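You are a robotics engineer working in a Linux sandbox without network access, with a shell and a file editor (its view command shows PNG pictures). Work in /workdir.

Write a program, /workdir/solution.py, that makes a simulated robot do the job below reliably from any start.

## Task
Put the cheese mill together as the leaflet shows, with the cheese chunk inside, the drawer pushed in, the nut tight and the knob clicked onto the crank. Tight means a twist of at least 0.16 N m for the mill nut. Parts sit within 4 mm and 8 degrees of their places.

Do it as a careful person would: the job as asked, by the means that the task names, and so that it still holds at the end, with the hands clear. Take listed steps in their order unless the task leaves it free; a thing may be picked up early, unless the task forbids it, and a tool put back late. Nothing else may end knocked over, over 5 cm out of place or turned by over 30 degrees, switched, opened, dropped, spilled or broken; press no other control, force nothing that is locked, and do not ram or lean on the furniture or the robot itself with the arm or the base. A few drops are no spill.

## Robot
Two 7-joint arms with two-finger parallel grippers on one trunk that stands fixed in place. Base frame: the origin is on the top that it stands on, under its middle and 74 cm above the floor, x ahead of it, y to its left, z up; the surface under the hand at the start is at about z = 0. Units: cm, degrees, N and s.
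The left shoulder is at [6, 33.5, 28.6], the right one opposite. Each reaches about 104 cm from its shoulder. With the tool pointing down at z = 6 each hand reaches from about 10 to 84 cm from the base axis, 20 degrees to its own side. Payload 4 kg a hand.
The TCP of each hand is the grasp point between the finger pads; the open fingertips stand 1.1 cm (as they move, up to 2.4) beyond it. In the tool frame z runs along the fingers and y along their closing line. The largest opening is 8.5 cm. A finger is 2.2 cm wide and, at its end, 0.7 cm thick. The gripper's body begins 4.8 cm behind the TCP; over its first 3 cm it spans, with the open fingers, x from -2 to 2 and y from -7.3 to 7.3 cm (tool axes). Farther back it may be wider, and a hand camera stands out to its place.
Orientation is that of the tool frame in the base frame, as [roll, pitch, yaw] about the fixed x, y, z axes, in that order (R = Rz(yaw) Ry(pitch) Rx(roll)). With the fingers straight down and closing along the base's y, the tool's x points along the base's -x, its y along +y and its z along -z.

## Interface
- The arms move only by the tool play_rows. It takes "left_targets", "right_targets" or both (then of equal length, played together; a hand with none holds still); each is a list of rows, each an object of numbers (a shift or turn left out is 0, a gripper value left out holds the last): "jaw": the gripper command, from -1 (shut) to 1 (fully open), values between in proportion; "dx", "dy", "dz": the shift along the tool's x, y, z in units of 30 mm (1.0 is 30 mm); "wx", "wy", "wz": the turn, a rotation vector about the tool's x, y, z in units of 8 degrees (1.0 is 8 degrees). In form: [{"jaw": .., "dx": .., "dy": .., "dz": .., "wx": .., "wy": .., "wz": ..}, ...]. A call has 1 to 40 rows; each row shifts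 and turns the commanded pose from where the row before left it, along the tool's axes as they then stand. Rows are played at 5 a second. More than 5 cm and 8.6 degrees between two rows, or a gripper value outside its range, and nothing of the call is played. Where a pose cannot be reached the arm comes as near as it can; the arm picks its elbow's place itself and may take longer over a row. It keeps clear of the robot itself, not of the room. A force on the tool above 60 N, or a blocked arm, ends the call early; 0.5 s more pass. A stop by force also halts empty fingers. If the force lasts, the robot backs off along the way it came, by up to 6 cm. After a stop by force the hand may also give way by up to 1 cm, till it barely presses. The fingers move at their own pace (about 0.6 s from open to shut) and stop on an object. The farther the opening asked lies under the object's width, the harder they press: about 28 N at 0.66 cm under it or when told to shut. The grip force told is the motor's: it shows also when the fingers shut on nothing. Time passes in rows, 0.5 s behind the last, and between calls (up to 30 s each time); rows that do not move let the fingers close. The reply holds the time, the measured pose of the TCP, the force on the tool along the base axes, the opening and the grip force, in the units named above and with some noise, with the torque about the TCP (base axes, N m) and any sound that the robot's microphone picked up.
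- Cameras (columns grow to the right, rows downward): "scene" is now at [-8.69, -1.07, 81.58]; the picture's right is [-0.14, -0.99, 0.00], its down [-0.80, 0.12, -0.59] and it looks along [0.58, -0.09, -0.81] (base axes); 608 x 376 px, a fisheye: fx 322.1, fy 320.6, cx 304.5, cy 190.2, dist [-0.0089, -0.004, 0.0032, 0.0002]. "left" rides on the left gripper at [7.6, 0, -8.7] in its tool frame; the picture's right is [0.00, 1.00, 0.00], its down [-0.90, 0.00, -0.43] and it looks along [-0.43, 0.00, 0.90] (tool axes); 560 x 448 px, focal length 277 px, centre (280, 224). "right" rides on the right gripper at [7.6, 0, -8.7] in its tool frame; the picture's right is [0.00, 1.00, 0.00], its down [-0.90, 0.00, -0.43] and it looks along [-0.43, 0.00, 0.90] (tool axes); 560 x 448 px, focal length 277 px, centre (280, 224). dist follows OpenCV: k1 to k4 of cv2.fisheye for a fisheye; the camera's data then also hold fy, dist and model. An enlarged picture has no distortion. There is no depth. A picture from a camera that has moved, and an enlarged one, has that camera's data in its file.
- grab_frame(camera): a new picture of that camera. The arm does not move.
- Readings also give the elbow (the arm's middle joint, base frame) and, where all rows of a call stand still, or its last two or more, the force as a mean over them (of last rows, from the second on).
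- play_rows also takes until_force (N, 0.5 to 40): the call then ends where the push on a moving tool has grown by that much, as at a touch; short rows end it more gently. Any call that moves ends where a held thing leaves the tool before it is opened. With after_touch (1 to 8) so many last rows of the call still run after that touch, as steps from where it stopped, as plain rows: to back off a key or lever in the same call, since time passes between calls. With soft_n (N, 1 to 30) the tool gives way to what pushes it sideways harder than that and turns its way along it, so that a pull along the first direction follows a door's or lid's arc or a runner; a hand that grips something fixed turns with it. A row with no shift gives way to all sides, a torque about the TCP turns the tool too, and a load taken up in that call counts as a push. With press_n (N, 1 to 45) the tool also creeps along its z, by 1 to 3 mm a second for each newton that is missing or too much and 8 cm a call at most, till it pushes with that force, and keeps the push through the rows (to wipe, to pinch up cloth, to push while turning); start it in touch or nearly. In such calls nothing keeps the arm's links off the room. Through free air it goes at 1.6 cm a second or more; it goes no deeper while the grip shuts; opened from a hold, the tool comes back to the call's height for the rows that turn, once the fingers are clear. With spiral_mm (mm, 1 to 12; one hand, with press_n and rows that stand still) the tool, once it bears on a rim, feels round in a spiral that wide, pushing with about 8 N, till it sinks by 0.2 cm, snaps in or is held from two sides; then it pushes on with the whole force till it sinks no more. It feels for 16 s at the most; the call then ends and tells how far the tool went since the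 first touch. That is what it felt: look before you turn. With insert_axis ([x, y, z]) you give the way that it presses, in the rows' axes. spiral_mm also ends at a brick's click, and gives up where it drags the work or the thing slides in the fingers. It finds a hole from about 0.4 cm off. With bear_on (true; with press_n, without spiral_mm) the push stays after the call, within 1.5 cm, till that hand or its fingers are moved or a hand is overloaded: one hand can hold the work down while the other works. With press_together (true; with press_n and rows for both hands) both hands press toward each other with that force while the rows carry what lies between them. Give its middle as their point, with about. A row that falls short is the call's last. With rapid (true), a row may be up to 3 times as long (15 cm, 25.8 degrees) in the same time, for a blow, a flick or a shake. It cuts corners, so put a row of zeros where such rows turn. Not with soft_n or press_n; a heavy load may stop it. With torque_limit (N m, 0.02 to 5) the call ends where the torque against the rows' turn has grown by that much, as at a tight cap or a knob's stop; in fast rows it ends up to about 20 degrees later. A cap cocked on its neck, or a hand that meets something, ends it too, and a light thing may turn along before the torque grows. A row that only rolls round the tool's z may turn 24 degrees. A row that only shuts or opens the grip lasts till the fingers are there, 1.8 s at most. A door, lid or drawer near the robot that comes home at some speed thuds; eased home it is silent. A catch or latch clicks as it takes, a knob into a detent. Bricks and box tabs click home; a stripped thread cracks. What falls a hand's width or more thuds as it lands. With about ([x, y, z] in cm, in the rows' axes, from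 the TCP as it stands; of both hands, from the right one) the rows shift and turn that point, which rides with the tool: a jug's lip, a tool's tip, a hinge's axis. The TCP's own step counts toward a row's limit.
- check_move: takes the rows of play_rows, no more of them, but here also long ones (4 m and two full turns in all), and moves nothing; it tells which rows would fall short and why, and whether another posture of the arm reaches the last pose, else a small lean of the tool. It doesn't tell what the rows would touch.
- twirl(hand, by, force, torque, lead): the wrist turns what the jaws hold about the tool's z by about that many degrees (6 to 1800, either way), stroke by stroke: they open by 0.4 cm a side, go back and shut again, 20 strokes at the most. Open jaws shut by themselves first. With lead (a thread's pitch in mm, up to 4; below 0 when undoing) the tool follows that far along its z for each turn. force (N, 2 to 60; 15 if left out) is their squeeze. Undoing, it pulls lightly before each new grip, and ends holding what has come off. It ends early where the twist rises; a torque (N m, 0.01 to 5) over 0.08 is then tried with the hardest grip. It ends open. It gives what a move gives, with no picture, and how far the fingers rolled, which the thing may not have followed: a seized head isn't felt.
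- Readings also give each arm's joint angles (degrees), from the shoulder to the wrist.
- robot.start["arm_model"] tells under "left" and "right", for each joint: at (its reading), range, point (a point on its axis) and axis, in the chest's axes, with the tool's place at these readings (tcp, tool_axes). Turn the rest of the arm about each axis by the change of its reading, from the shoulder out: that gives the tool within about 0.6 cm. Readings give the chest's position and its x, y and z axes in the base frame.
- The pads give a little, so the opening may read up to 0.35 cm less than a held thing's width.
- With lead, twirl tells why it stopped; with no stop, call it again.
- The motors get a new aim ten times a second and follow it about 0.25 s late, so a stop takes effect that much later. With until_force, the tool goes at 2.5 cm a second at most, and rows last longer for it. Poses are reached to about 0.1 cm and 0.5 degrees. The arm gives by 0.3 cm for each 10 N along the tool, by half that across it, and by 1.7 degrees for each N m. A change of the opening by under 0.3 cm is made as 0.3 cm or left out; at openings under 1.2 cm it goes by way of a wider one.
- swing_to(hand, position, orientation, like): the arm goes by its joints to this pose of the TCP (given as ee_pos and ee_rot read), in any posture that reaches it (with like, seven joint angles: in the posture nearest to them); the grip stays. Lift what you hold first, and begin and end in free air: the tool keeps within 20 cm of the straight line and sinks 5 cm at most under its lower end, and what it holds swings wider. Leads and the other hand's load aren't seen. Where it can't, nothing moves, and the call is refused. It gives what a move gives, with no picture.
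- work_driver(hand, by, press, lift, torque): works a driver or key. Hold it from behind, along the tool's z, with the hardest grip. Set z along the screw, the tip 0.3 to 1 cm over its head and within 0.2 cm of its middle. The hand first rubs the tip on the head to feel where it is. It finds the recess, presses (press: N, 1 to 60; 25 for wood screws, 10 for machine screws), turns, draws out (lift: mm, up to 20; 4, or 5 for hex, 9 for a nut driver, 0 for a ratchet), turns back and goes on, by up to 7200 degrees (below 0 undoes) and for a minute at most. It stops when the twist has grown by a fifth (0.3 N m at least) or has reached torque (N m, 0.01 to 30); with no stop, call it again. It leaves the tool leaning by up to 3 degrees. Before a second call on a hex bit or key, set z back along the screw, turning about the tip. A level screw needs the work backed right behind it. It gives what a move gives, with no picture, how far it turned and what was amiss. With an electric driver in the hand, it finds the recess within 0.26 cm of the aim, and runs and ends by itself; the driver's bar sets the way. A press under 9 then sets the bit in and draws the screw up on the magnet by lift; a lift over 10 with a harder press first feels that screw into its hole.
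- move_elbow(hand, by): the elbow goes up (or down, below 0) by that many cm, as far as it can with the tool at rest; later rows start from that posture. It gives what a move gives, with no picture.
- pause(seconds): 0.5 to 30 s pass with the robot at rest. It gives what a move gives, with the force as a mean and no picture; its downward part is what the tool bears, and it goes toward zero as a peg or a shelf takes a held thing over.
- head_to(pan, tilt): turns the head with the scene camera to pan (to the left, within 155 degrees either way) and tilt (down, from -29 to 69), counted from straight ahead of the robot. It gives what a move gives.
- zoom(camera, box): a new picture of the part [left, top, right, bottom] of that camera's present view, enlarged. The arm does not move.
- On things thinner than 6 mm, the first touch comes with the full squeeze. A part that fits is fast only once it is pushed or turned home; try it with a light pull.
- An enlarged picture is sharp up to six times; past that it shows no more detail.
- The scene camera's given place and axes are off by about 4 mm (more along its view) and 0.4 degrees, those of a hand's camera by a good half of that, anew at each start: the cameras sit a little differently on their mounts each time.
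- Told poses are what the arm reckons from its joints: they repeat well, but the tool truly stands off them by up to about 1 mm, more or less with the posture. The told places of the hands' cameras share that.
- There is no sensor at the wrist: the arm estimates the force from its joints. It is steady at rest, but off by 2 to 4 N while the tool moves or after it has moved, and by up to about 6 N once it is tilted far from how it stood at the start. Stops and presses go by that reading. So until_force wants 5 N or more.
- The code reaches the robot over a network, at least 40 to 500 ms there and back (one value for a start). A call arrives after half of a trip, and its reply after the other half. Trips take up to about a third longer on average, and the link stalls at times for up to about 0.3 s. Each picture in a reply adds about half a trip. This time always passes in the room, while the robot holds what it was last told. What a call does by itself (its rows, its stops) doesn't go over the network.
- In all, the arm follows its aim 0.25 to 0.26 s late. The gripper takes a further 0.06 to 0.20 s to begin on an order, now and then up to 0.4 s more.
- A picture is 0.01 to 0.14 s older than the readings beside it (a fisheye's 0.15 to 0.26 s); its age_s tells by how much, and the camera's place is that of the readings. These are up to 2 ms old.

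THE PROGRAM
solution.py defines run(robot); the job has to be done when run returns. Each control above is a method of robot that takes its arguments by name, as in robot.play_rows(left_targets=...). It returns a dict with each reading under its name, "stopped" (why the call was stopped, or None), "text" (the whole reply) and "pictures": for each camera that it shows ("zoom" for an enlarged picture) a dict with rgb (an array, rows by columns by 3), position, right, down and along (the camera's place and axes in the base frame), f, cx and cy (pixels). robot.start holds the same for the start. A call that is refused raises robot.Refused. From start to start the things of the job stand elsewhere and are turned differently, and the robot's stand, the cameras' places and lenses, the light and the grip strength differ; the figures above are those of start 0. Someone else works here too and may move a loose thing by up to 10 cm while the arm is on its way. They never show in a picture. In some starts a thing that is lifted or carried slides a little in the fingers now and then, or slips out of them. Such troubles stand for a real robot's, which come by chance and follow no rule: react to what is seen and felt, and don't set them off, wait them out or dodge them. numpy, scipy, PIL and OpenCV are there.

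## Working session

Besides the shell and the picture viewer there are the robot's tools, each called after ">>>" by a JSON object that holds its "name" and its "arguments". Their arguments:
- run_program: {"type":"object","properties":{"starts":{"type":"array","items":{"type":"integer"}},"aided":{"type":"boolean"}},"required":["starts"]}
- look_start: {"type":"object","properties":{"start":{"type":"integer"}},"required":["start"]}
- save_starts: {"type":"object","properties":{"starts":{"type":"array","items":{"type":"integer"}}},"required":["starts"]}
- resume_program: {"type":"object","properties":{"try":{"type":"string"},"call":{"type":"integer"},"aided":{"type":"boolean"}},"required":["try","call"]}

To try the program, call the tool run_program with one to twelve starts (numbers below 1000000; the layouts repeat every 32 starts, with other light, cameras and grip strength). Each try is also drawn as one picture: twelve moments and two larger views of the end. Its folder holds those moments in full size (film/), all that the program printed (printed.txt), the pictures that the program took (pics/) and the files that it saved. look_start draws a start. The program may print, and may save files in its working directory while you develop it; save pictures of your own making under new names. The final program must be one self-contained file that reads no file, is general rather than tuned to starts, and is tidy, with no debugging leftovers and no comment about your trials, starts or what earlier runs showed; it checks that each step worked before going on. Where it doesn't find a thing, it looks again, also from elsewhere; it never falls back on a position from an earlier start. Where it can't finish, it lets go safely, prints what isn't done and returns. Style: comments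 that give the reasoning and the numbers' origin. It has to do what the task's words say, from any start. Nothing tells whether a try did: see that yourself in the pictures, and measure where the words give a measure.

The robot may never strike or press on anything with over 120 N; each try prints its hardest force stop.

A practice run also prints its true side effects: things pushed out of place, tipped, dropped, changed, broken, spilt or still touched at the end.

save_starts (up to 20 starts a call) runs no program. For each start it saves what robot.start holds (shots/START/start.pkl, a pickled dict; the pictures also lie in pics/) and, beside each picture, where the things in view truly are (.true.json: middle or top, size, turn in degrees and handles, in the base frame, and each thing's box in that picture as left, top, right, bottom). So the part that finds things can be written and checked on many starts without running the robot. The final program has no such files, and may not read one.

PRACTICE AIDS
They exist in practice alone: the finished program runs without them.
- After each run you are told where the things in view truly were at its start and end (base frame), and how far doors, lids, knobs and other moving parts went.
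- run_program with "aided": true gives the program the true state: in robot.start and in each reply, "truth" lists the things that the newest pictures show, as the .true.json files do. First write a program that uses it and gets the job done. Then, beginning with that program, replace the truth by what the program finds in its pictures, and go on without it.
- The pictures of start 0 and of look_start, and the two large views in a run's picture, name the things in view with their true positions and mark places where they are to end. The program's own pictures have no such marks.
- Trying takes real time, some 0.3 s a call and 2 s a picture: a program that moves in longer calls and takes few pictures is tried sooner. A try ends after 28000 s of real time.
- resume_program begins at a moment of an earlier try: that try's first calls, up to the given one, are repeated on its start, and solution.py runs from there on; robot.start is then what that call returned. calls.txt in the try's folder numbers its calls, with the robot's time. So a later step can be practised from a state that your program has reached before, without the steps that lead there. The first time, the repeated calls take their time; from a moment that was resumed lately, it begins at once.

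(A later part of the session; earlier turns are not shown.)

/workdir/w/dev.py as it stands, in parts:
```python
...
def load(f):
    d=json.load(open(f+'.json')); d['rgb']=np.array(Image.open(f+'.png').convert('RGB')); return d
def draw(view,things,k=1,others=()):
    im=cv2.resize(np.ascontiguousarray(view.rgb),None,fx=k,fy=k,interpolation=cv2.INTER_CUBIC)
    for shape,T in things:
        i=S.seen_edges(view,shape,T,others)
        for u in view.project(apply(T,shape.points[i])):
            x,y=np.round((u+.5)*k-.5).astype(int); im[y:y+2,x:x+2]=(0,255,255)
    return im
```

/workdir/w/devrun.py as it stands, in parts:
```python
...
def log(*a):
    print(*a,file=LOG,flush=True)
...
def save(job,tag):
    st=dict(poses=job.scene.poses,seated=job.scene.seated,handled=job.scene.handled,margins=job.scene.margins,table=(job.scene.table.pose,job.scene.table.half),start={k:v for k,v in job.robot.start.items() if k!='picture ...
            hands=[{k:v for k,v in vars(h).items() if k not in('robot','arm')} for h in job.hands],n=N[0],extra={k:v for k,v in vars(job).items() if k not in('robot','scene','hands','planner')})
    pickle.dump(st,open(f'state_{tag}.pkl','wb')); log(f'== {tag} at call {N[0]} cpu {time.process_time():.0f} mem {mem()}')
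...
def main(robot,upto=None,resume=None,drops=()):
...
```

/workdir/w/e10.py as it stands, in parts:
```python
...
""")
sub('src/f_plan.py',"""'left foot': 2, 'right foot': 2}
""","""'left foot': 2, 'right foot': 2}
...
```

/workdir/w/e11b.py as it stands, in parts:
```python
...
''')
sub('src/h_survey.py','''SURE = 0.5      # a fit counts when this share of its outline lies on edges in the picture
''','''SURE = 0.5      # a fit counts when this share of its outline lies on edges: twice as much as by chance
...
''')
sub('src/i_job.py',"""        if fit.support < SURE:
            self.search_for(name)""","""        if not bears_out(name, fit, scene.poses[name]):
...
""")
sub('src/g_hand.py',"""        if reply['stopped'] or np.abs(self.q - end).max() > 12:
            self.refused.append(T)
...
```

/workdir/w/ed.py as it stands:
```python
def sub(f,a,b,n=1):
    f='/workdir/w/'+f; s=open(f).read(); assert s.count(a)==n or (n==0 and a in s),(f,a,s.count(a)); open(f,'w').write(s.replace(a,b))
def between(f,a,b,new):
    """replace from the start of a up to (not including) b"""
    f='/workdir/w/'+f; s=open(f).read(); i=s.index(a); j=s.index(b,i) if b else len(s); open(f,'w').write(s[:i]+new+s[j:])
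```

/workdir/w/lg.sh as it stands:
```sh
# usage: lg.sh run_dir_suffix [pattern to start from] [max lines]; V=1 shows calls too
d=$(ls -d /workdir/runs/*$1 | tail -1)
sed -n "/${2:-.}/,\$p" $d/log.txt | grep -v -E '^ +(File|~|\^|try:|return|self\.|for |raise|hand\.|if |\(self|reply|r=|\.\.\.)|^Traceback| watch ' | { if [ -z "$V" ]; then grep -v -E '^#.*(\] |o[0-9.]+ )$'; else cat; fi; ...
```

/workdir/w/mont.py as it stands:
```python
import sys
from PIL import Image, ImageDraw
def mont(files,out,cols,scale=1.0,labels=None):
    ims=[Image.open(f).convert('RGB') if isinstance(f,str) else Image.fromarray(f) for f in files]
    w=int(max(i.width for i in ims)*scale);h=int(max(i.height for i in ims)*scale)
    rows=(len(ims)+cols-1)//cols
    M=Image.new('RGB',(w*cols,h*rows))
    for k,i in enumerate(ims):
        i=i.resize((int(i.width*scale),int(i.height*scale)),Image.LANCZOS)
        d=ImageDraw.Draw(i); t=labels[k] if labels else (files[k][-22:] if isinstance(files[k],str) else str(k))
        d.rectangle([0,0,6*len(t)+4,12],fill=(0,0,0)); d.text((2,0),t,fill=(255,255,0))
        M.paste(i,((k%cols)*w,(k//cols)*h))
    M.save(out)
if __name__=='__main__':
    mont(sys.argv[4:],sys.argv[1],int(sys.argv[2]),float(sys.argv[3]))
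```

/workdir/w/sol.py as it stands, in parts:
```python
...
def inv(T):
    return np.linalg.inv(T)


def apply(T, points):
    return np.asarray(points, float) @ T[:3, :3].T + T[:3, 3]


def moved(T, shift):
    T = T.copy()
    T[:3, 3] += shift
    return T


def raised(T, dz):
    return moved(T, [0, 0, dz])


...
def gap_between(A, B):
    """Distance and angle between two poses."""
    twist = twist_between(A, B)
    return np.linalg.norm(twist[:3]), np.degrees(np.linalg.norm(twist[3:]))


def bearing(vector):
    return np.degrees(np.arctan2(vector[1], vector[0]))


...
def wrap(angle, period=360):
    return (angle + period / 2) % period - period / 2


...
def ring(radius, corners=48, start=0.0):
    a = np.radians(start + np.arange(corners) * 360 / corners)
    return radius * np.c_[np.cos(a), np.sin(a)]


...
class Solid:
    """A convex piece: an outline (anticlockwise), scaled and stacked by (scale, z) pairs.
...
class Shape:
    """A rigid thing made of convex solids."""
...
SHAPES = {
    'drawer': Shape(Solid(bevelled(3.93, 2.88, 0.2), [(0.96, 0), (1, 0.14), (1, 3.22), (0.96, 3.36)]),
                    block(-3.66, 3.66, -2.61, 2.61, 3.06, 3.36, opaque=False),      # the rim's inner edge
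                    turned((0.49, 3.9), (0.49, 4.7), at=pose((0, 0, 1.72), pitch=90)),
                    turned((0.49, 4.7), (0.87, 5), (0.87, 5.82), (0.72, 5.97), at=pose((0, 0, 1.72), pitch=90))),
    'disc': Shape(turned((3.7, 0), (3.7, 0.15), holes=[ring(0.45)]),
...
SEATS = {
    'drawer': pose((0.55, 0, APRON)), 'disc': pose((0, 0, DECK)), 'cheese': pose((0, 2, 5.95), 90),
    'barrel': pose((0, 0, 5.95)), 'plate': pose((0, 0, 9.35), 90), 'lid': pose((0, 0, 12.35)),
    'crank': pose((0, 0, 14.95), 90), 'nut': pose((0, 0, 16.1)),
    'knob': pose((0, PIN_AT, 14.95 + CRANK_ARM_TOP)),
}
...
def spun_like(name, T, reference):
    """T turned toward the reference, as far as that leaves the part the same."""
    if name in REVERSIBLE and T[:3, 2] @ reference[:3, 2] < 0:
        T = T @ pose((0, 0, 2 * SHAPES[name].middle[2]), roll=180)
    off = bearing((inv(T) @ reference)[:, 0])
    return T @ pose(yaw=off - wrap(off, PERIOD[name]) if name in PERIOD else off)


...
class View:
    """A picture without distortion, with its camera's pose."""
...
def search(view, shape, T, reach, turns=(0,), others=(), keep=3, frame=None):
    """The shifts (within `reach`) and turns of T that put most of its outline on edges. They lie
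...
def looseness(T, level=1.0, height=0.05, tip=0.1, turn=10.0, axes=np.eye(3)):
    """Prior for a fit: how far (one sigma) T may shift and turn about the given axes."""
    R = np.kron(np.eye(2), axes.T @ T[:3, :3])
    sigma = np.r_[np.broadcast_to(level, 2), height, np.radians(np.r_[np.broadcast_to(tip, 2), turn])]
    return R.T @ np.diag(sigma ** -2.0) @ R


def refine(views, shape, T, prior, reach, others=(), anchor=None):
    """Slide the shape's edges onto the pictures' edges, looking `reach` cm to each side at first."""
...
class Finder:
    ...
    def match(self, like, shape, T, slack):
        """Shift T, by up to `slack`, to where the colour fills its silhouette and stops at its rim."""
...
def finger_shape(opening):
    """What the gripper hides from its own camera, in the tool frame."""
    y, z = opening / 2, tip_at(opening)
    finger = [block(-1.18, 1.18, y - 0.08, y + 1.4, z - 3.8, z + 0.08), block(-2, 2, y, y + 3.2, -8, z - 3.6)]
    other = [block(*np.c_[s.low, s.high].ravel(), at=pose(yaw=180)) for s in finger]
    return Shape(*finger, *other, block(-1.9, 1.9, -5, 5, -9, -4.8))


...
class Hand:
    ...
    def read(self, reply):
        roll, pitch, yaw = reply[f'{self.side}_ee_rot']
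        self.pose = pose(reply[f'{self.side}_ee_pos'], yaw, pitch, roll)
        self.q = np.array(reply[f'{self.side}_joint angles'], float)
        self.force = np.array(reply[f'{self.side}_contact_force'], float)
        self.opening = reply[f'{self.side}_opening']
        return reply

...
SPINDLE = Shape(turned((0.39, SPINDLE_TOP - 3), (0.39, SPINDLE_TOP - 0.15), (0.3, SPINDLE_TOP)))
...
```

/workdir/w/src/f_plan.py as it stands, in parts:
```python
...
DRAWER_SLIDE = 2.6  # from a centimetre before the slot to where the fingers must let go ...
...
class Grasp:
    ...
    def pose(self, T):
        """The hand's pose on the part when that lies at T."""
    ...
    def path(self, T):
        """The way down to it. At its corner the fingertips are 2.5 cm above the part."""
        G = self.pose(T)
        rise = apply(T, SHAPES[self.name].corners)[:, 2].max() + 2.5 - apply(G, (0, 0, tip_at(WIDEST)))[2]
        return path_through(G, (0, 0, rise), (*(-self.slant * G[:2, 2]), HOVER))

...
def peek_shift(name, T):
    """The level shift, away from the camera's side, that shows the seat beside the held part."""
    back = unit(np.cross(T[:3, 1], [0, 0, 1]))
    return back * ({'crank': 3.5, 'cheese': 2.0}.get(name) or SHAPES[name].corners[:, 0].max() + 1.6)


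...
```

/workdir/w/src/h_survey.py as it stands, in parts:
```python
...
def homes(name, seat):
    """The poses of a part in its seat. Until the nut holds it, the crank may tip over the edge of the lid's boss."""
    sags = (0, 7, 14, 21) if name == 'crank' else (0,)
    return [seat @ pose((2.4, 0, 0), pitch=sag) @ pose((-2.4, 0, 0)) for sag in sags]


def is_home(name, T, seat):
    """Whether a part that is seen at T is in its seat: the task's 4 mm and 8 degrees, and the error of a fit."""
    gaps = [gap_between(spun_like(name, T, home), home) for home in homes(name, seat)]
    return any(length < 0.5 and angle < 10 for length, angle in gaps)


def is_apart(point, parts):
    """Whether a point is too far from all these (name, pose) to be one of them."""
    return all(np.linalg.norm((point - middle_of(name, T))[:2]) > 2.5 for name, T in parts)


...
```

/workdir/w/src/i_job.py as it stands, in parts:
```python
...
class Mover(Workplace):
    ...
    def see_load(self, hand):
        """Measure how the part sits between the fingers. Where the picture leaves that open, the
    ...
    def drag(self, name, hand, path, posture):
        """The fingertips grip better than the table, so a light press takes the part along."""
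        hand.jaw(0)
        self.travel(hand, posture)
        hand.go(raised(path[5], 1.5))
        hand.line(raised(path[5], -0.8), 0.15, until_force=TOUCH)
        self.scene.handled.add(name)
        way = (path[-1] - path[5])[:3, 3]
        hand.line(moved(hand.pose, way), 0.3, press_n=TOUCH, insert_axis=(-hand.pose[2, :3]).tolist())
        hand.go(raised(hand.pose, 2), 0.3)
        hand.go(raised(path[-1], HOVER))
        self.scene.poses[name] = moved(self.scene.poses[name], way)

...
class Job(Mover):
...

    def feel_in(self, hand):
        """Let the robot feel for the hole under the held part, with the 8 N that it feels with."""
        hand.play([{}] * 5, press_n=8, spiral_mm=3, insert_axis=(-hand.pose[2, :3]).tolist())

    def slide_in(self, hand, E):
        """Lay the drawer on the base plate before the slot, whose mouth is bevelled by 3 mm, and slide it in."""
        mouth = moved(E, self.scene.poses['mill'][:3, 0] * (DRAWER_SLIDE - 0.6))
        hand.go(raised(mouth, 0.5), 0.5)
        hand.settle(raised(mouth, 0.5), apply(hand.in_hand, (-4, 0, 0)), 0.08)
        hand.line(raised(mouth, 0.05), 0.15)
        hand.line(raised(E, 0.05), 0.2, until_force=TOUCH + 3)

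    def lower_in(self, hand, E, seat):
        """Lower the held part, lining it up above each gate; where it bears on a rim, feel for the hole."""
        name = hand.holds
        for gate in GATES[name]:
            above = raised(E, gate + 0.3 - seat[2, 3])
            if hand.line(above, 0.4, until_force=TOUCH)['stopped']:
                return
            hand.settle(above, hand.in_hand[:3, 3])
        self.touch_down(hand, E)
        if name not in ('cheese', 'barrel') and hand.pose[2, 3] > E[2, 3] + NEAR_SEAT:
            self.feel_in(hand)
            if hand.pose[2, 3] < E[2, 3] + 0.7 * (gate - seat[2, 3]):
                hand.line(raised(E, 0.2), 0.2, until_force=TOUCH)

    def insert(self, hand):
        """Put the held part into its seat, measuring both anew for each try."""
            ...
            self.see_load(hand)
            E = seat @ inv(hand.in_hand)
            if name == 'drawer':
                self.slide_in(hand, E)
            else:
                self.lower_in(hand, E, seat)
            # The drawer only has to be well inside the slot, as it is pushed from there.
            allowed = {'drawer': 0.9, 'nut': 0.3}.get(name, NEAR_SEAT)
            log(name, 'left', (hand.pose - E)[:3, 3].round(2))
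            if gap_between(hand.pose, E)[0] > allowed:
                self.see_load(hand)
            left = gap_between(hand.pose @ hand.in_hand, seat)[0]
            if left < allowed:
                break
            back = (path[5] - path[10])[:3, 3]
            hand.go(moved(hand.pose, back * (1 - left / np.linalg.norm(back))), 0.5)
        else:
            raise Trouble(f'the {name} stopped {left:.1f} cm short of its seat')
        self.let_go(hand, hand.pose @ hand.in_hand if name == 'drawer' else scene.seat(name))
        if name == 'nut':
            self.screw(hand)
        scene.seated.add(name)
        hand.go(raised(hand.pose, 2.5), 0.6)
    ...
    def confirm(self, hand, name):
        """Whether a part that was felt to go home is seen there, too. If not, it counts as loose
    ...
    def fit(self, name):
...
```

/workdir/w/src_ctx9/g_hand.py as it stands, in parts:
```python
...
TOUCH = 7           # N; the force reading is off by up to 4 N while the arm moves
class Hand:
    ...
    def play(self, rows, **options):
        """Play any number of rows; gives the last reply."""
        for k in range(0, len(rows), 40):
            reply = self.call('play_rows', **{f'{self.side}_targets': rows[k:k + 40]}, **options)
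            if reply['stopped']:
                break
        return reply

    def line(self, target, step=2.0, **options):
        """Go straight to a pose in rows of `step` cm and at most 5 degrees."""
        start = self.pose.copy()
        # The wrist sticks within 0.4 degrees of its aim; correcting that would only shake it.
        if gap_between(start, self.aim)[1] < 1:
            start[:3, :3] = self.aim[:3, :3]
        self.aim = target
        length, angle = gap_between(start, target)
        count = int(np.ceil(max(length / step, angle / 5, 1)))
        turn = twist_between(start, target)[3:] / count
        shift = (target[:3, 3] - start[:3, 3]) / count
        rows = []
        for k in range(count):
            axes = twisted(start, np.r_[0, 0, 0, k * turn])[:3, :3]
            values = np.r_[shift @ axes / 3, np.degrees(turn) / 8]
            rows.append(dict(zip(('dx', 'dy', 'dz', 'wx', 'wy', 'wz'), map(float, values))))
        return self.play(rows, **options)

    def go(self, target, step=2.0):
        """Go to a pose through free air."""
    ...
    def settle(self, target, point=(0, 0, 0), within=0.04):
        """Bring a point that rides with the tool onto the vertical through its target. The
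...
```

View /tmp/m.png

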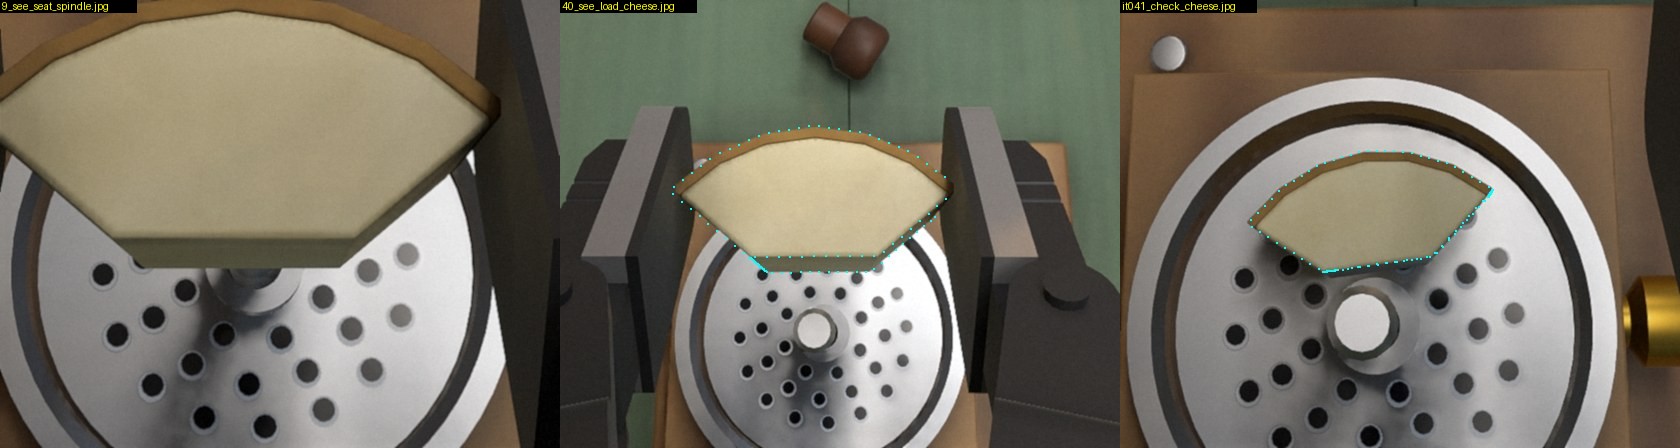

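```bash
cd /workdir && cat > /tmp/e.py <<'E'
import sys; sys.path.insert(0,'/workdir/w')
from ed import *
sub('src/f_plan.py',"'cheese': 2.0}","'cheese': 4.5}")
between('src/i_job.py',"    def feel_in(self","    def lower_in(",'''    def slide_in(self, hand, E):
        """Lay the drawer on the base plate before the slot, whose mouth is bevelled by 3 mm, and
        slide it in. The slot leaves it 1 mm of height, which is better felt than seen."""
        mouth = moved(E, self.scene.poses['mill'][:3, 0] * (DRAWER_SLIDE - 0.6))
        hand.go(raised(mouth, 0.5), 0.5)
        hand.settle(raised(mouth, 0.5), apply(hand.in_hand, (-4, 0, 0)), 0.08)
        hand.press_down([{}] * 8, TOUCH)
        hand.line(raised(E, (hand.pose - E)[2, 3] + 0.1), 0.2, until_force=TOUCH + 3)

''')
sub('src/i_job.py',"""            self.feel_in(hand)
""","""            hand.press_down([{}] * 5, 8, spiral_mm=3)       # the robot feels for a hole with 8 N
""")
sub('src/i_job.py',"""        hand.line(moved(hand.pose, way), 0.3, press_n=TOUCH, insert_axis=(-hand.pose[2, :3]).tolist())
""","""        hand.press_down(hand.rows_to(moved(hand.pose, way), 0.3), TOUCH)
""")
sub('src/g_hand.py','''    def line(self, target, step=2.0, **options):
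        """Go straight to a pose in rows of `step` cm and at most 5 degrees."""
''','''    def press_down(self, rows, force, **options):
        self.play(rows, press_n=force, insert_axis=(-self.pose[2, :3]).tolist(), **options)

    def rows_to(self, target, step):
        """Rows of `step` cm and at most 5 degrees that lead straight to a pose."""
''')
sub('src/g_hand.py','''        return self.play(rows, **options)

    def go(''','''        return rows

    def line(self, target, step=2.0, **options):
        return self.play(self.rows_to(target, step), **options)

    def go(''')
between('src/i_job.py',"            log(name, 'left'","            back = (path[5] - path[10])",'''            # The cheese can turn between the fingers, and no seat lines it up.
            if gap_between(hand.pose, E)[0] > allowed or name == 'cheese':
                self.see_load(hand)
            left, turned_by = gap_between(hand.pose @ hand.in_hand, seat)
            log(name, 'left', (hand.pose - E)[:3, 3].round(2), round(turned_by, 1))
            if left < allowed and (turned_by < 4 or name != 'cheese'):
                break
''')
between('src/h_survey.py',"def is_home(","def is_apart(",'''def is_home(name, T, seat):
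    """Whether a part that is seen at T is in its seat: the task's 4 mm and 8 degrees. The error of
    a fit is granted to the parts that their seats line up, and held against the cheese."""
    gaps = [gap_between(spun_like(name, T, home), home) for home in homes(name, seat)]
    most = (0.35, 7) if name == 'cheese' else (0.5, 10)
    return any(length < most[0] and angle < most[1] for length, angle in gaps)


''')
E
python3 /tmp/e.py && sh w/build.sh && grep -h 'check cheese' runs/0{22,23,24,31,32}*/log.txt | awk '$5>0.7' | sed -E 's/.*moved//' | tr '\n' ';' | cut -c1-1500; sh w/all10.sh | cut -c1-170 | grep -oE 'che:[^ ]*|NONE' | tr '\n' ' '
```

```text
 [-0.07 0.01 0.20] 0.2deg err[0.01 -0.00 0.15];check cheese 0.96 0.89 [-0.07  0.01  0.2 ] 0.2; [0.02 -0.09 0.10] 0.3deg err[-0.04 0.06 0.06];check cheese 0.97 0.89 [ 0.02 -0.09  0.1 ] 0.3; [-0.03 0.04 0.10] 0.2deg err[-0.06 0.08 0.06];check cheese 0.99 0.91 [-0.03  0.04  0.1 ] 0.2; [-0.03 0.11 0.12] 0.2deg err[-0.04 0.01 0.07];check cheese 0.95 0.89 [-0.03  0.11  0.12] 0.2; [-0.02 0.19 0.12] 0.7deg err[0.01 0.11 0.08];check cheese 0.94 0.89 [-0.02  0.19  0.12] 0.7; [0.01 -0.02 0.11] 0.3deg err[-0.03 0.11 0.07];check cheese 0.96 0.91 [ 0.01 -0.02  0.11] 0.3; [0.13 -0.09 0.26] 0.6deg err[-0.03 -0.00 0.22];check cheese 1.0 1.0 [ 0.13 -0.09  0.26] 0.6; [-0.12 0.07 0.12] 0.6deg err[-0.02 -0.02 0.09]; [-0.08 -0.02 -0.15] 2.4deg err[-0.11 -0.02 -0.19]; [-0.03 0.00 0.12] 0.2deg err[0.03 0.05 0.08]; [-0.04 0.03 0.23] 0.4deg err[-0.05 -0.12 0.18]; [0.13 -0.10 -0.10] 3.7deg err[0.09 -0.11 -0.16]; [0.06 -0.04 0.10] 0.2deg err[-0.06 0.02 0.05]; [0.06 0.03 0.07] 0.2deg err[0.06 0.13 0.03]; [0.09 -0.03 0.13] 0.1deg err[0.05 -0.12 0.08]; [0.03 -0.01 0.35] 1.0deg err[-0.05 0.05 0.30]; [0.07 0.09 0.12] 0.3deg err[0.04 0.02 0.08]; [0.16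 0.05 0.21] 1.0deg err[0.14 -0.00 0.16]; [-0.04 0.05 0.13] 0.2deg err[-0.04 0.11 0.08]; [0.09 -0.03 0.09] 0.2deg err[0.01 -0.04 0.04]; [0.04 0.09 0.29] 1.6deg err[0.02 0.09 0.23]; [0.01 0.04 0.10] 0.5deg err[0.04 0.08 0.05]; [0.07 0.04 0.11] 0.3deg err[0.04 -0.00 0.06]; [0.03 0.02 0.09] 0.3deg err[0.07 0.03 0.04]; [-0.07 -0.04 0.07] 7.6deg err[-0.04 -0.13 0.01];
che:r20 che:r10 che:l10 che:l-20 che:r10 che:l10 che:r10 che:r10 che:r20 che:l35 che:r20* che:r10 che:l10 che:r0* che:r10 che:r20 che:r20 che:l45 che:l10* che:r45s 
```

```bash
cd /workdir && cat > /tmp/e.py <<'E'
import sys; sys.path.insert(0,'/workdir/w')
from ed import *
between('src/h_survey.py',"def is_home(","def is_apart(",'''def is_home(name, T, seat):
    """Whether a part that is seen at T is in its seat: the task's 4 mm and 8 degrees, and the error
    of a fit. No seat lines the cheese up, so there the error counts against it."""
    gaps = [gap_between(spun_like(name, T, home), home) for home in homes(name, seat)]
    return any(length < 0.5 and angle < (7 if name == 'cheese' else 10) for length, angle in gaps)


''')
sub('src/i_job.py',"The slot leaves it 1 mm of height, which is better felt than seen.","It has under 2 mm of headroom, so its height is felt rather than seen.")
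E
python3 /tmp/e.py && sh w/build.sh && cat >> w/devrun.py <<'E'
def redo(names):
    """dev only: pretend once that these parts are not home, to try taking them out of the mill again"""
    pending=list(names); confirm=S.Job.confirm
    def g(self,hand,name):
        r=confirm(self,hand,name)
        if r and name in pending:
            pending.remove(name); self.scene.seated.discard(name); log('@@ redo',name); return False
        return r
    S.Job.confirm=g
E
cat > solution.py <<'E'
import sys
sys.path.insert(0,'/workdir/w')
import devrun
def run(robot):
    devrun.redo(['disc','cheese','barrel','plate','lid','crank'])
    devrun.main(robot,upto='crank')
E
```

```text
(no output)
```

>>> {"name": "run_program", "arguments": {"starts": [42,49,33,41], "aided": true}}

```text
start 42: the program ran to its end; ended at 816 s after 455 calls; force stops 0; side effects: mill crank is still touched; picture: runs/033_start42/film.png
truly, at the start (base frame, cm): mill drawer middle [62.7, 13.4, 1.7], turned 42.0 degrees; grating disc middle [100.6, -6.5, 0.8], turned 87.0 degrees; cheese chunk middle [74.0, -12.3, 1.7], turned -47.0 degrees; mill barrel middle [75.7, 2.5, 3.5], turned 165.0 degrees; press plate middle [43.4, 6.7, 3.3], turned 129.0 degrees; mill lid middle [31.1, -7.5, 1.3], turned -82.0 degrees; mill crank middle [43.6, -10.9, 0.9], turned 6.0 degrees; crank knob middle [31.2, 13.8, 1.3], turned -135.0 degrees; mill nut middle [48.1, -2.8, 0.7], turned 126.0 degrees; leaflet middle [60.7, -30.8, 13.3], turned -177.0 degrees
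truly, at the end (base frame, cm): mill drawer middle [60.0, -1.5, 2.7], turned 180.0 degrees; grating disc middle [60.1, -3.0, 6.6], turned 56.0 degrees; mill barrel middle [60.0, -3.1, 9.5], turned 164.0 degrees; press plate middle [60.0, -3.0, 12.7], turned 113.0 degrees; mill lid middle [60.1, -3.0, 13.7], turned -82.0 degrees; mill crank middle [37.1, 25.3, 65.4], turned -134.0 degrees; crank knob middle [31.2, 13.8, 1.3], turned -135.0 degrees; mill nut middle [48.1, -2.8, 0.7], turned 126.0 degrees
Trying again: the left arm stopped 1.7 cm short: None.
Trying again: the crank cannot be brought there as it is held.
Trying again: the crank cannot be brought there as it is held.
Trying again: the crank cannot be brought there as it is held.
Trying again: the crank cannot be brought there as it is held.
Trying again: the crank cannot be brought there as it is held.
Trying again: the crank cannot be brought there as it is held.
Trying again: the crank cannot be brought there as it is held.
Trying again: the crank cannot be brought there as it is held.
Trying again: the crank cannot be brought there as it is held.
Trying again: the crank cannot be brought there as it is held.
Trying again: the crank cannot be brought there as it is held.
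Trying again: the crank cannot be brought there as it is held.
Trying again: the crank cannot be brought there as it is held.
Trying again: the crank cannot be brought there as it is held.
Trying again: the crank cannot be brought there as it is held.
EXC Trouble('the crank could not be found')
While clearing away: the crank cannot be brought there as it is held.

start 49: the program ran to its end; ended at 819 s after 494 calls; force stops 0; side effects: none; picture: runs/033_start49/film.png
truly, at the start (base frame, cm): mill drawer middle [42.5, -4.7, 1.7], turned -169.0 degrees; grating disc middle [13.8, 15.1, 0.8], turned 16.0 degrees; cheese chunk middle [21.3, 24.4, 1.7], turned 177.0 degrees; mill barrel middle [41.9, 32.2, 3.5], turned 171.0 degrees; press plate middle [12.5, -21.6, 3.3], turned -116.0 degrees; mill lid middle [29.0, -21.1, 1.3], turned 148.0 degrees; mill crank middle [10.8, -0.7, 0.9], turned -61.0 degrees; crank knob middle [32.2, -11.1, 1.3], turned 149.0 degrees; mill nut middle [26.3, -35.5, 0.7], turned -102.0 degrees; leaflet middle [60.8, -6.9, 13.3], turned -90.0 degrees
truly, at the end (base frame, cm): mill drawer middle [31.5, 0.0, 2.7], turned -90.0 degrees; grating disc middle [33.0, 0.1, 6.6], turned -9.0 degrees; mill barrel middle [33.0, 0.1, 9.5], turned -176.0 degrees; press plate middle [33.0, 0.0, 12.7], turned 150.0 degrees; mill lid middle [33.0, 0.0, 13.7], turned 135.0 degrees; mill crank middle [33.0, -3.4, 15.9], turned -90.0 degrees; crank knob middle [32.2, -11.1, 1.3], turned 149.0 degrees; mill nut middle [26.3, -35.5, 0.7], turned -102.0 degrees; leaflet middle [60.8, -6.9, 13.3], turned -90.0 degrees
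Trying again: the crank slipped out of the fingers.

start 33: the program ran to its end; ended at 932 s after 523 calls; force stops 0; side effects: mill crank is still touched; picture: runs/033_start33/film.png
truly, at the start (base frame, cm): mill drawer middle [14.1, -0.1, 1.7], turned 116.0 degrees; grating disc middle [28.3, 21.4, 0.8], turned 7.0 degrees; cheese chunk middle [9.6, 16.5, 1.7], turned 40.0 degrees; mill barrel middle [41.6, 17.5, 3.5], turned 94.0 degrees; press plate middle [43.2, 2.7, 3.3], turned -141.0 degrees; mill lid middle [42.1, -14.2, 1.3], turned -55.0 degrees; mill crank middle [27.7, -29.1, 0.9], turned 4.0 degrees; crank knob middle [31.4, -19.4, 1.3], turned 56.0 degrees; mill nut middle [24.3, -18.8, 0.7], turned -58.0 degrees; leaflet middle [61.0, 3.9, 13.3], turned -91.0 degrees
truly, at the end (base frame, cm): mill drawer middle [31.5, 5.1, 2.7], turned -90.0 degrees; grating disc middle [33.0, 5.1, 6.6], turned -7.0 degrees; mill barrel middle [32.9, 5.0, 9.5], turned 141.0 degrees; press plate middle [33.0, 5.0, 12.7], turned -131.0 degrees; mill lid middle [33.0, 5.0, 13.7], turned -9.0 degrees; mill crank middle [40.3, 24.2, 70.3], turned -44.0 degrees; crank knob middle [31.4, -19.4, 1.3], turned 56.0 degrees; mill nut middle [24.3, -18.8, 0.7], turned -58.0 degrees
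Trying again: the drawer slipped out of the fingers.
Trying again: the crank stopped 1.1 cm short of its seat.
Trying again: the crank cannot be brought there as it is held.
Trying again: the crank cannot be brought there as it is held.
Trying again: the crank cannot be brought there as it is held.
Trying again: the crank cannot be brought there as it is held.
Trying again: the crank cannot be brought there as it is held.
Trying again: the crank cannot be brought there as it is held.
Trying again: the crank cannot be brought there as it is held.
Trying again: the crank cannot be brought there as it is held.
Trying again: the crank cannot be brought there as it is held.
Trying again: the crank cannot be brought there as it is held.
Trying again: the crank cannot be brought there as it is held.
Trying again: the crank cannot be brought there as it is held.
Trying again: the crank cannot be brought there as it is held.
Trying again: the crank cannot be brought there as it is held.
Trying again: the crank cannot be brought there as it is held.
EXC Trouble('the crank could not be found')
While clearing away: the crank cannot be brought there as it is held.

start 41: the program ran to its end; ended at 698 s after 468 calls; force stops 0; side effects: none; picture: runs/033_start41/film.png
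truly, at the start (base frame, cm): mill drawer middle [49.0, 16.2, 1.7], turned 90.0 degrees; grating disc middle [64.5, 16.8, 0.8], turned -27.0 degrees; cheese chunk middle [81.6, 2.1, 1.7], turned 116.0 degrees; mill barrel middle [90.8, 0.5, 3.5], turned 103.0 degrees; press plate middle [42.9, -15.6, 3.3], turned -11.0 degrees; mill lid middle [68.3, -13.9, 1.3], turned -13.0 degrees; mill crank middle [28.1, 11.5, 0.9], turned -3.0 degrees; crank knob middle [41.6, 24.9, 1.3], turned -2.0 degrees; mill nut middle [38.2, 2.0, 0.7], turned -41.0 degrees; leaflet middle [60.0, -30.9, 13.3], turned 180.0 degrees
truly, at the end (base frame, cm): mill drawer middle [59.9, -1.5, 2.7], turned -180.0 degrees; grating disc middle [60.0, -3.0, 6.6], turned -39.0 degrees; mill barrel middle [60.0, -3.0, 9.5], turned 135.0 degrees; press plate middle [59.9, -3.0, 12.7], turned -1.0 degrees; mill lid middle [60.1, -3.1, 13.7], turned 2.0 degrees; mill crank middle [56.6, -3.0, 15.9], turned 179.0 degrees; crank knob middle [41.6, 24.9, 1.3], turned -2.0 degrees; mill nut middle [38.2, 2.0, 0.7], turned -41.0 degrees; leaflet middle [60.0, -30.9, 13.3], turned 180.0 degrees
```

```bash
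cd /workdir && V=1 W=175 sh w/lg.sh 033_start42 'redo crank' 42; echo; W=175 sh w/lg.sh 033_start33 'redo crank' 32 | cut -c1-150
```

```text
@@ redo crank
> take crank left w2.85 tilt 10 slant 0 seat True
#420 t752 l jaw-0.02  [60.06 -2.90 23.37] [179.3 -0.8 -151.0] F[1 2 2] o4.17 
#421 t759 l swing_to  [59.83 -2.86 31.53] [180.0 -9.9 -29.9] F[0 2 0] o4.17 q[35 42 3 45 -2 84 -3] 
   fit110 inspect crank sup 0.53 seen 0.64 [59.56 -2.89 14.95] [-0.2 0 -177.1] moved [0.05 0 0] 0.9deg err[-0.22 -0.06 0.30]
#424 t761 l 1r  [59.32 -2.78 31.65] [179.9 -9.9 -26.9] F[-1 2 0] o4.17 
#425 t763 l 6r  [59.37 -2.80 20.28] [180.0 -9.8 -27.0] F[0 2 0] o4.17 
   fit111 inspect crank sup 0.45 seen 0.47 [59.33 -2.81 14.95] [-0.2 0 -174.2] moved [-0.23 0.07 0] 2.9deg err[-0.43 -0.15 0.30]
#427 t765 l 1r  [59.14 -2.77 19.98] [-180.0 -9.9 -24.5] F[2 1 2] o4.17 
#428 t767 l 6r {'until_force': 9} [59.11 -2.66 17.57] [-180.0 -9.9 -24.4] F[0 -0 2] o4.17 
#429 t768 l 1r  [59.10 -2.71 17.53] [-180.0 -9.9 -24.5] F[0 0 1] o4.17 
#430 t770 l jaw-1.00  [59.11 -2.70 17.54] [-180.0 -9.9 -24.4] F[1 -0 1] o2.91 
#431 t771 l 3r  [59.09 -2.75 20.38] [-180.0 -9.9 -24.4] F[-2 0 1] o2.91 
#432 t773 l 6r  [59.11 -2.70 31.59] [-180.0 -9.8 -24.4] F[-0 -1 -2] o2.91 
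> insert left
#433 t775 l swing_to  [56.81 -1.11 21.97] [179.9 -9.8 -30.2] F[-1 1 1] o2.91 q[35 38 2 69 -1 63 -3] 
#434 t776 l 1r  [56.81 -1.11 21.95] [-180.0 -9.7 -30.2] F[-1 1 1] o2.91 
   fit112 see_seat spindle sup 0.94 seen 0.67 [60.01 -2.94 0.02] [0 -0.2 89.9] moved [-0.03 0.01 0.01] 0.0deg
#436 t778 l 2r  [59.76 -2.78 21.22] [179.9 -9.7 -30.2] F[-1 1 -1] o2.91 
   fit113 see_load crank sup 0.66 seen 0.45 [60.62 -3.29 19.48] [7.8 16.0 -178.9] moved [0.65 -0.39 0.85] 18.0deg err[0.11 -0.43 0.18]
#438 t781 l 8r {'until_force': 7} [59.66 -2.77 18.29] [178.3 7.9 -30.1] F[1 0 -1] o2.91 
#439 t782 l 1r  [59.66 -2.77 18.32] [178.3 7.8 -30.1] F[1 0 -1] o2.91 
#440 t783 l 1r  [59.67 -2.66 18.17] [178.3 7.8 -30.1] F[0 1 -1] o2.91 
#441 t784 l 1r  [59.67 -2.67 18.18] [178.3 7.8 -30.1] F[0 1 -0] o2.91 
#442 t785 l 1r  [59.67 -2.67 18.17] [178.3 7.8 -30.1] F[0 1 -1] o2.91 
#443 t786 l 1r  [59.64 -2.77 18.24] [178.3 7.8 -30.1] F[-0 1 -1] o2.91 
#444 t787 l 1r  [59.64 -2.71 18.17] [178.4 7.8 -30.1] F[-1 2 -1] o2.91 
#445 t789 l 6r {'until_force': 7} [59.69 -2.70 17.99] [178.3 7.8 -30.1] F[-1 2 1] o2.91 stopped in row 5 (left hand): the force on the tool changed by as much as was asked; th
#446 t800 l 5r {'press_n': 8, 'insert_axis': [0.1357155724343044, -0.029391767262222264, 0.9903117728352179], 'spiral_mm': 3} [59.92 -2.79 17.52] [178.3 7.9 -29.9] F[-2 2 1] o
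#447 t801 l 3r {'until_force': 7} [59.80 -2.77 17.49] [178.5 7.4 -29.9] F[1 2 5] o2.88 
   fit114 see_load crank sup 0.74 seen 0.43 [60.08 -3.01 15.68] [6.8 10.2 -179.2] moved [-0.08 0.03 0.14] 11.7deg err[0.08 -0.45 0.02]
crank left [ 0.14 -0.05  0.56] 12.3
#449 t804 l 7r  [59.68 -2.72 20.11] [178.1 7.1 -29.5] F[0 0 1] o2.88 
#450 t805 l 1r  [59.77 -2.72 20.63] [178.1 7.2 -29.5] F[-0 2 1] o2.88 
#451 t806 l 3r  [58.50 -2.02 21.06] [178.5 12.7 -29.8] F[0 2 2] o2.88 left hand out of reach, approached as far as the arm can: row 2 (row 2: joint 6 at its end (1 is at the s
#452 t807 l 2r  [58.53 -2.03 20.91] [178.4 12.7 -29.9] F[1 1 2] o2.88 left hand out of reach, approached as far as the arm can: row 1 (row 1: joint 6 at its end (1 is at the s
!! Trouble in insert : the left arm stopped 1.7 cm short: None
> back_off left
#453 t809 l 5r {'until_force': 14} [58.24 -1.88 22.71] [178.7 12.1 -29.8] F[2 -0 -0] o2.88 
> set_down left 
!! Trouble in set_down : the crank cannot be brought there as it is held
!! Trouble in back_off : the crank cannot be brought there as it is held

@@ redo crank
> take crank left w2.85 tilt 0 slant 0 seat True
   fit131 inspect crank sup 0.68 seen 0.91 [32.99 4.83 14.95] [-0.1 -0.1 -87.1] moved [0.02 -0.04 -0.01] 0.2deg err[0.06 0.06 0.30]
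   fit132 inspect crank sup 0.52 seen 0.95 [32.88 5.26 14.95] [-0.1 -0.1 -85.0] moved [-0.11 0.43 0.01] 2.1deg err[0.06 0.49 0.31]
> insert left
   fit133 see_seat spindle sup 0.99 seen 0.66 [32.96 5.01 0.01] [0.1 -0.1 -179.7] moved [-0.02 0.07 0.01] 0.0deg
   fit134 see_load crank sup 0.81 seen 0.87 [33.20 4.80 19.46] [-9.0 15.9 -91.0] moved [0.15 -0.25 0.66] 18.2deg err[-0.01 0.09 -0.14]
#480 t818 l 6r {'until_force': 7} [32.51 5.74 17.60] [179.7 -18.1 -60.0] F[-0 -0 -1] o2.68 stopped in row 5 (left hand): the force on the tool changed
#481 t836 l 5r {'press_n': 8, 'insert_axis': [-0.31067642963073183, -0.004976865991998619, 0.9505027021933178], 'spiral_mm': 3} [32.31 6.04 17.62] [17
   fit135 see_load crank sup 0.80 seen 0.88 [32.77 5.30 16.08] [0.2 -0.6 -89.4] moved [0.03 0 0.04] 0.2deg err[0 0.03 -0.04]
crank left [-0.25  0.29  1.06] 0.7
   fit136 see_seat spindle sup 0.98 seen 1.00 [32.97 4.99 0.04] [0.1 -0.1 -179.7] moved [-0.01 0.05 0.03] 0.0deg
   fit137 see_load crank sup 0.86 seen 0.87 [33.02 4.89 18.81] [0.2 0.2 -89.6] moved [0.01 -0.02 -0.01] 0.3deg err[0.04 0.01 -0.06]
#496 t851 l 6r {'until_force': 7} [32.54 5.73 17.61] [179.4 -18.3 -59.5] F[-0 -2 2] o2.68 stopped in row 4 (left hand): the force on the tool changed 
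#497 t868 l 5r {'press_n': 8, 'insert_axis': [-0.31399245596740494, -0.009942178636329485, 0.9493734200405656], 'spiral_mm': 3} [32.48 5.41 17.60] [17
   fit138 see_load crank sup 0.78 seen 0.87 [32.95 4.67 16.08] [0.4 -0.2 -89.9] moved [0.01 0.02 0.04] 0.1deg err[0.05 0 -0.06]
crank left [-0.05 -0.35  1.05] 0.6
   fit139 see_seat spindle sup 1.00 seen 1.00 [32.99 4.99 0.04] [0.1 -0.1 -179.7] moved [0.01 0.05 0.03] 0.0deg
   fit140 see_load crank sup 0.90 seen 0.88 [33.08 4.97 18.76] [0.1 0 -89.4] moved [-0.02 -0.04 0.01] 0.2deg err[0.01 0.09 -0.09]
#506 t878 l 6r {'until_force': 7} [32.56 5.72 17.63] [179.3 -18.2 -59.1] F[0 -2 0] o2.68 stopped in row 4 (left hand): the force on the tool changed b
#507 t895 l 5r {'press_n': 8, 'insert_axis': [-0.3123349185122325, -0.011605809346937973, 0.9499011547878863], 'spiral_mm': 3} [32.36 5.83 17.62] [179
   fit141 see_load crank sup 0.79 seen 0.88 [32.83 5.07 16.12] [0.4 -0.4 -89.1] moved [0.01 0.02 0.01] 0.2deg err[-0.03 0 -0.11]
crank left [-0.21  0.05  1.11] 0.9
   fit142 see_seat spindle sup 1.00 seen 1.00 [32.97 4.99 0.04] [0.1 -0.1 -179.7] moved [-0.01 0.04 0.04] 0.0deg
   fit143 see_load crank sup 0.88 seen 0.89 [33.04 4.96 18.73] [0 -0.5 -89.5] moved [0.00 -0.03 0.01] 0.1deg err[0.07 -0.01 -0.09]
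#517 t906 l 6r {'until_force': 7} [32.53 5.84 17.67] [178.7 -18.6 -59.0] F[-1 1 1] o2.68 stopped in row 4 (left hand): the force on the tool changed b
#518 t923 l 5r {'press_n': 8, 'insert_axis': [-0.31895930929807004, -0.021502338067632104, 0.9475244632566082], 'spiral_mm': 3} [32.40 5.74 17.62] [17
   fit144 see_load crank sup 0.83 seen 0.90 [32.90 5.00 16.13] [0.4 -0.6 -88.6] moved [0.03 0.06 -0.01] 0.2deg err[0.07 0.03 -0.09]
crank left [-0.14 -0.05  1.13] 1.3
!! Trouble in insert : the crank stopped 1.1 cm short of its seat
> back_off left
> set_down left 
```

```bash
cd /workdir/w && cat rp.py; cat > t56.py <<'E'
from dev import *
import sol as S,glob,re,os
from rp import *
fs=[]
HEX=Shape(Solid(ring(0.866, 6, 30), [(1, 5.6), (1, 6.6)]),black=True)
for log in sorted(glob.glob('/workdir/runs/0[23][1-4]_start*/log.txt')):
    if not re.search('023|024|031|032|033',log): continue
    L=open(log).read().split('\n'); d=os.path.dirname(log); cur=None; out=[]
    for l in L:
        if l.startswith('> take'): cur=l.split()[2]
        m=re.match(r' +fit(\d+) see_seat spindle',l)
        if m and cur=='crank':
            rgb,eye,axes,f,centre,n,T,P,hands,poses=pickle.load(open(f'{d}/fit{int(m[1]):03d}.pkl','rb'))
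            v=View(dict(rgb=rgb,position=eye,right=axes[0],down=axes[1],along=axes[2],f=f,cx=centre[0]+.5,cy=centre[1]+.5))
            h=next(x for x in hands.values() if x[2]); v.blockers=[(finger_shape(h[1]),h[0])]
            others=[(SHAPES['crank'],h[0]@h[3]),(SPINDLE,P)]
            U=P@SEATS['plate']
            fits=[refine([v],HEX,U@pose(yaw=t),looseness(U,level=.05,height=.1,turn=5),.15,others) for t in range(-30,30,10)]
            b=max(fits,key=lambda f:f.support); y=wrap(bearing((inv(U)@b.pose)[:,0]),60)
            far=max([f.support for f in fits if abs(wrap(bearing((inv(b.pose)@f.pose)[:,0]),60))>8],default=0)
            out.append(f'{y:.0f}({b.support:.2f}/{far:.2f})')
            fs.append(f'/tmp/h_{d[-10:].replace("/","")}_{m[1]}.png'); Image.fromarray(draw(v,[(HEX,b.pose)],1,others)).save(fs[-1])
    print(d[14:],*out)
os.system('python3 mont.py /tmp/m.png 6 0.5 '+' '.join(fs[-18:]))
E
python3 t56.py 2>&1 | tail -40
```

```text
from dev import *
def replay(f):
    rgb,eye,axes,fo,centre,n,T,res,hands,poses=pickle.load(open(f,'rb'))
    v=View(dict(rgb=rgb,position=eye,right=axes[0],down=axes[1],along=axes[2],f=fo,cx=centre[0]+.5,cy=centre[1]+.5))
    if not hands:
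        C=np.eye(4); C[:3]=np.c_[axes.T,eye]; hands={0:(C@inv(CAMERA),8.5)}
    h=min(hands.values(),key=lambda h:np.linalg.norm(h[0][:3,3]-eye)); v.blockers=[(finger_shape(h[1]),h[0])]
    return v,n,T,res,h,poses
def ps(T): return str(T[:3,3])+str(Rotation.from_matrix(T[:3,:3]).as_euler('xyz',degrees=True).round(1))
023_start0 -0(0.91/0.28)
023_start15 -0(0.93/0.30)
023_start7 -0(0.88/0.28)
023_start9 0(0.88/0.31)
024_start1 -0(0.89/0.25) 0(0.86/0.30)
024_start10 0(0.91/0.29) 0(0.85/0.34)
024_start13 -1(0.93/0.23)
024_start17
024_start3
024_start4 0(0.94/0.45)
024_start5 0(0.53/0.43)
024_start8 -0(0.91/0.32)
031_start12 -0(0.94/0.26)
031_start13 -0(0.91/0.27)
031_start16
031_start19 0(0.83/0.27)
031_start3 -0(0.96/0.37)
031_start6 -0(0.87/0.23)
032_start16 -1(0.88/0.26)
032_start35 2(0.96/0.22)
032_start42 0(0.86/0.18)
032_start43 0(0.92/0.36)
032_start47 1(0.96/0.31)
032_start49 -0(0.89/0.24)
033_start33 -1(0.98/0.31) 2(0.95/0.36) -5(0.99/0.39) 1(0.92/0.43) 14(0.96/0.41)
033_start41 -1(0.86/0.21) -1(0.95/0.54)
033_start42 -0(0.92/0.22) 1(0.78/0.28)
033_start49 0(0.85/0.28) -2(0.85/0.26)
```

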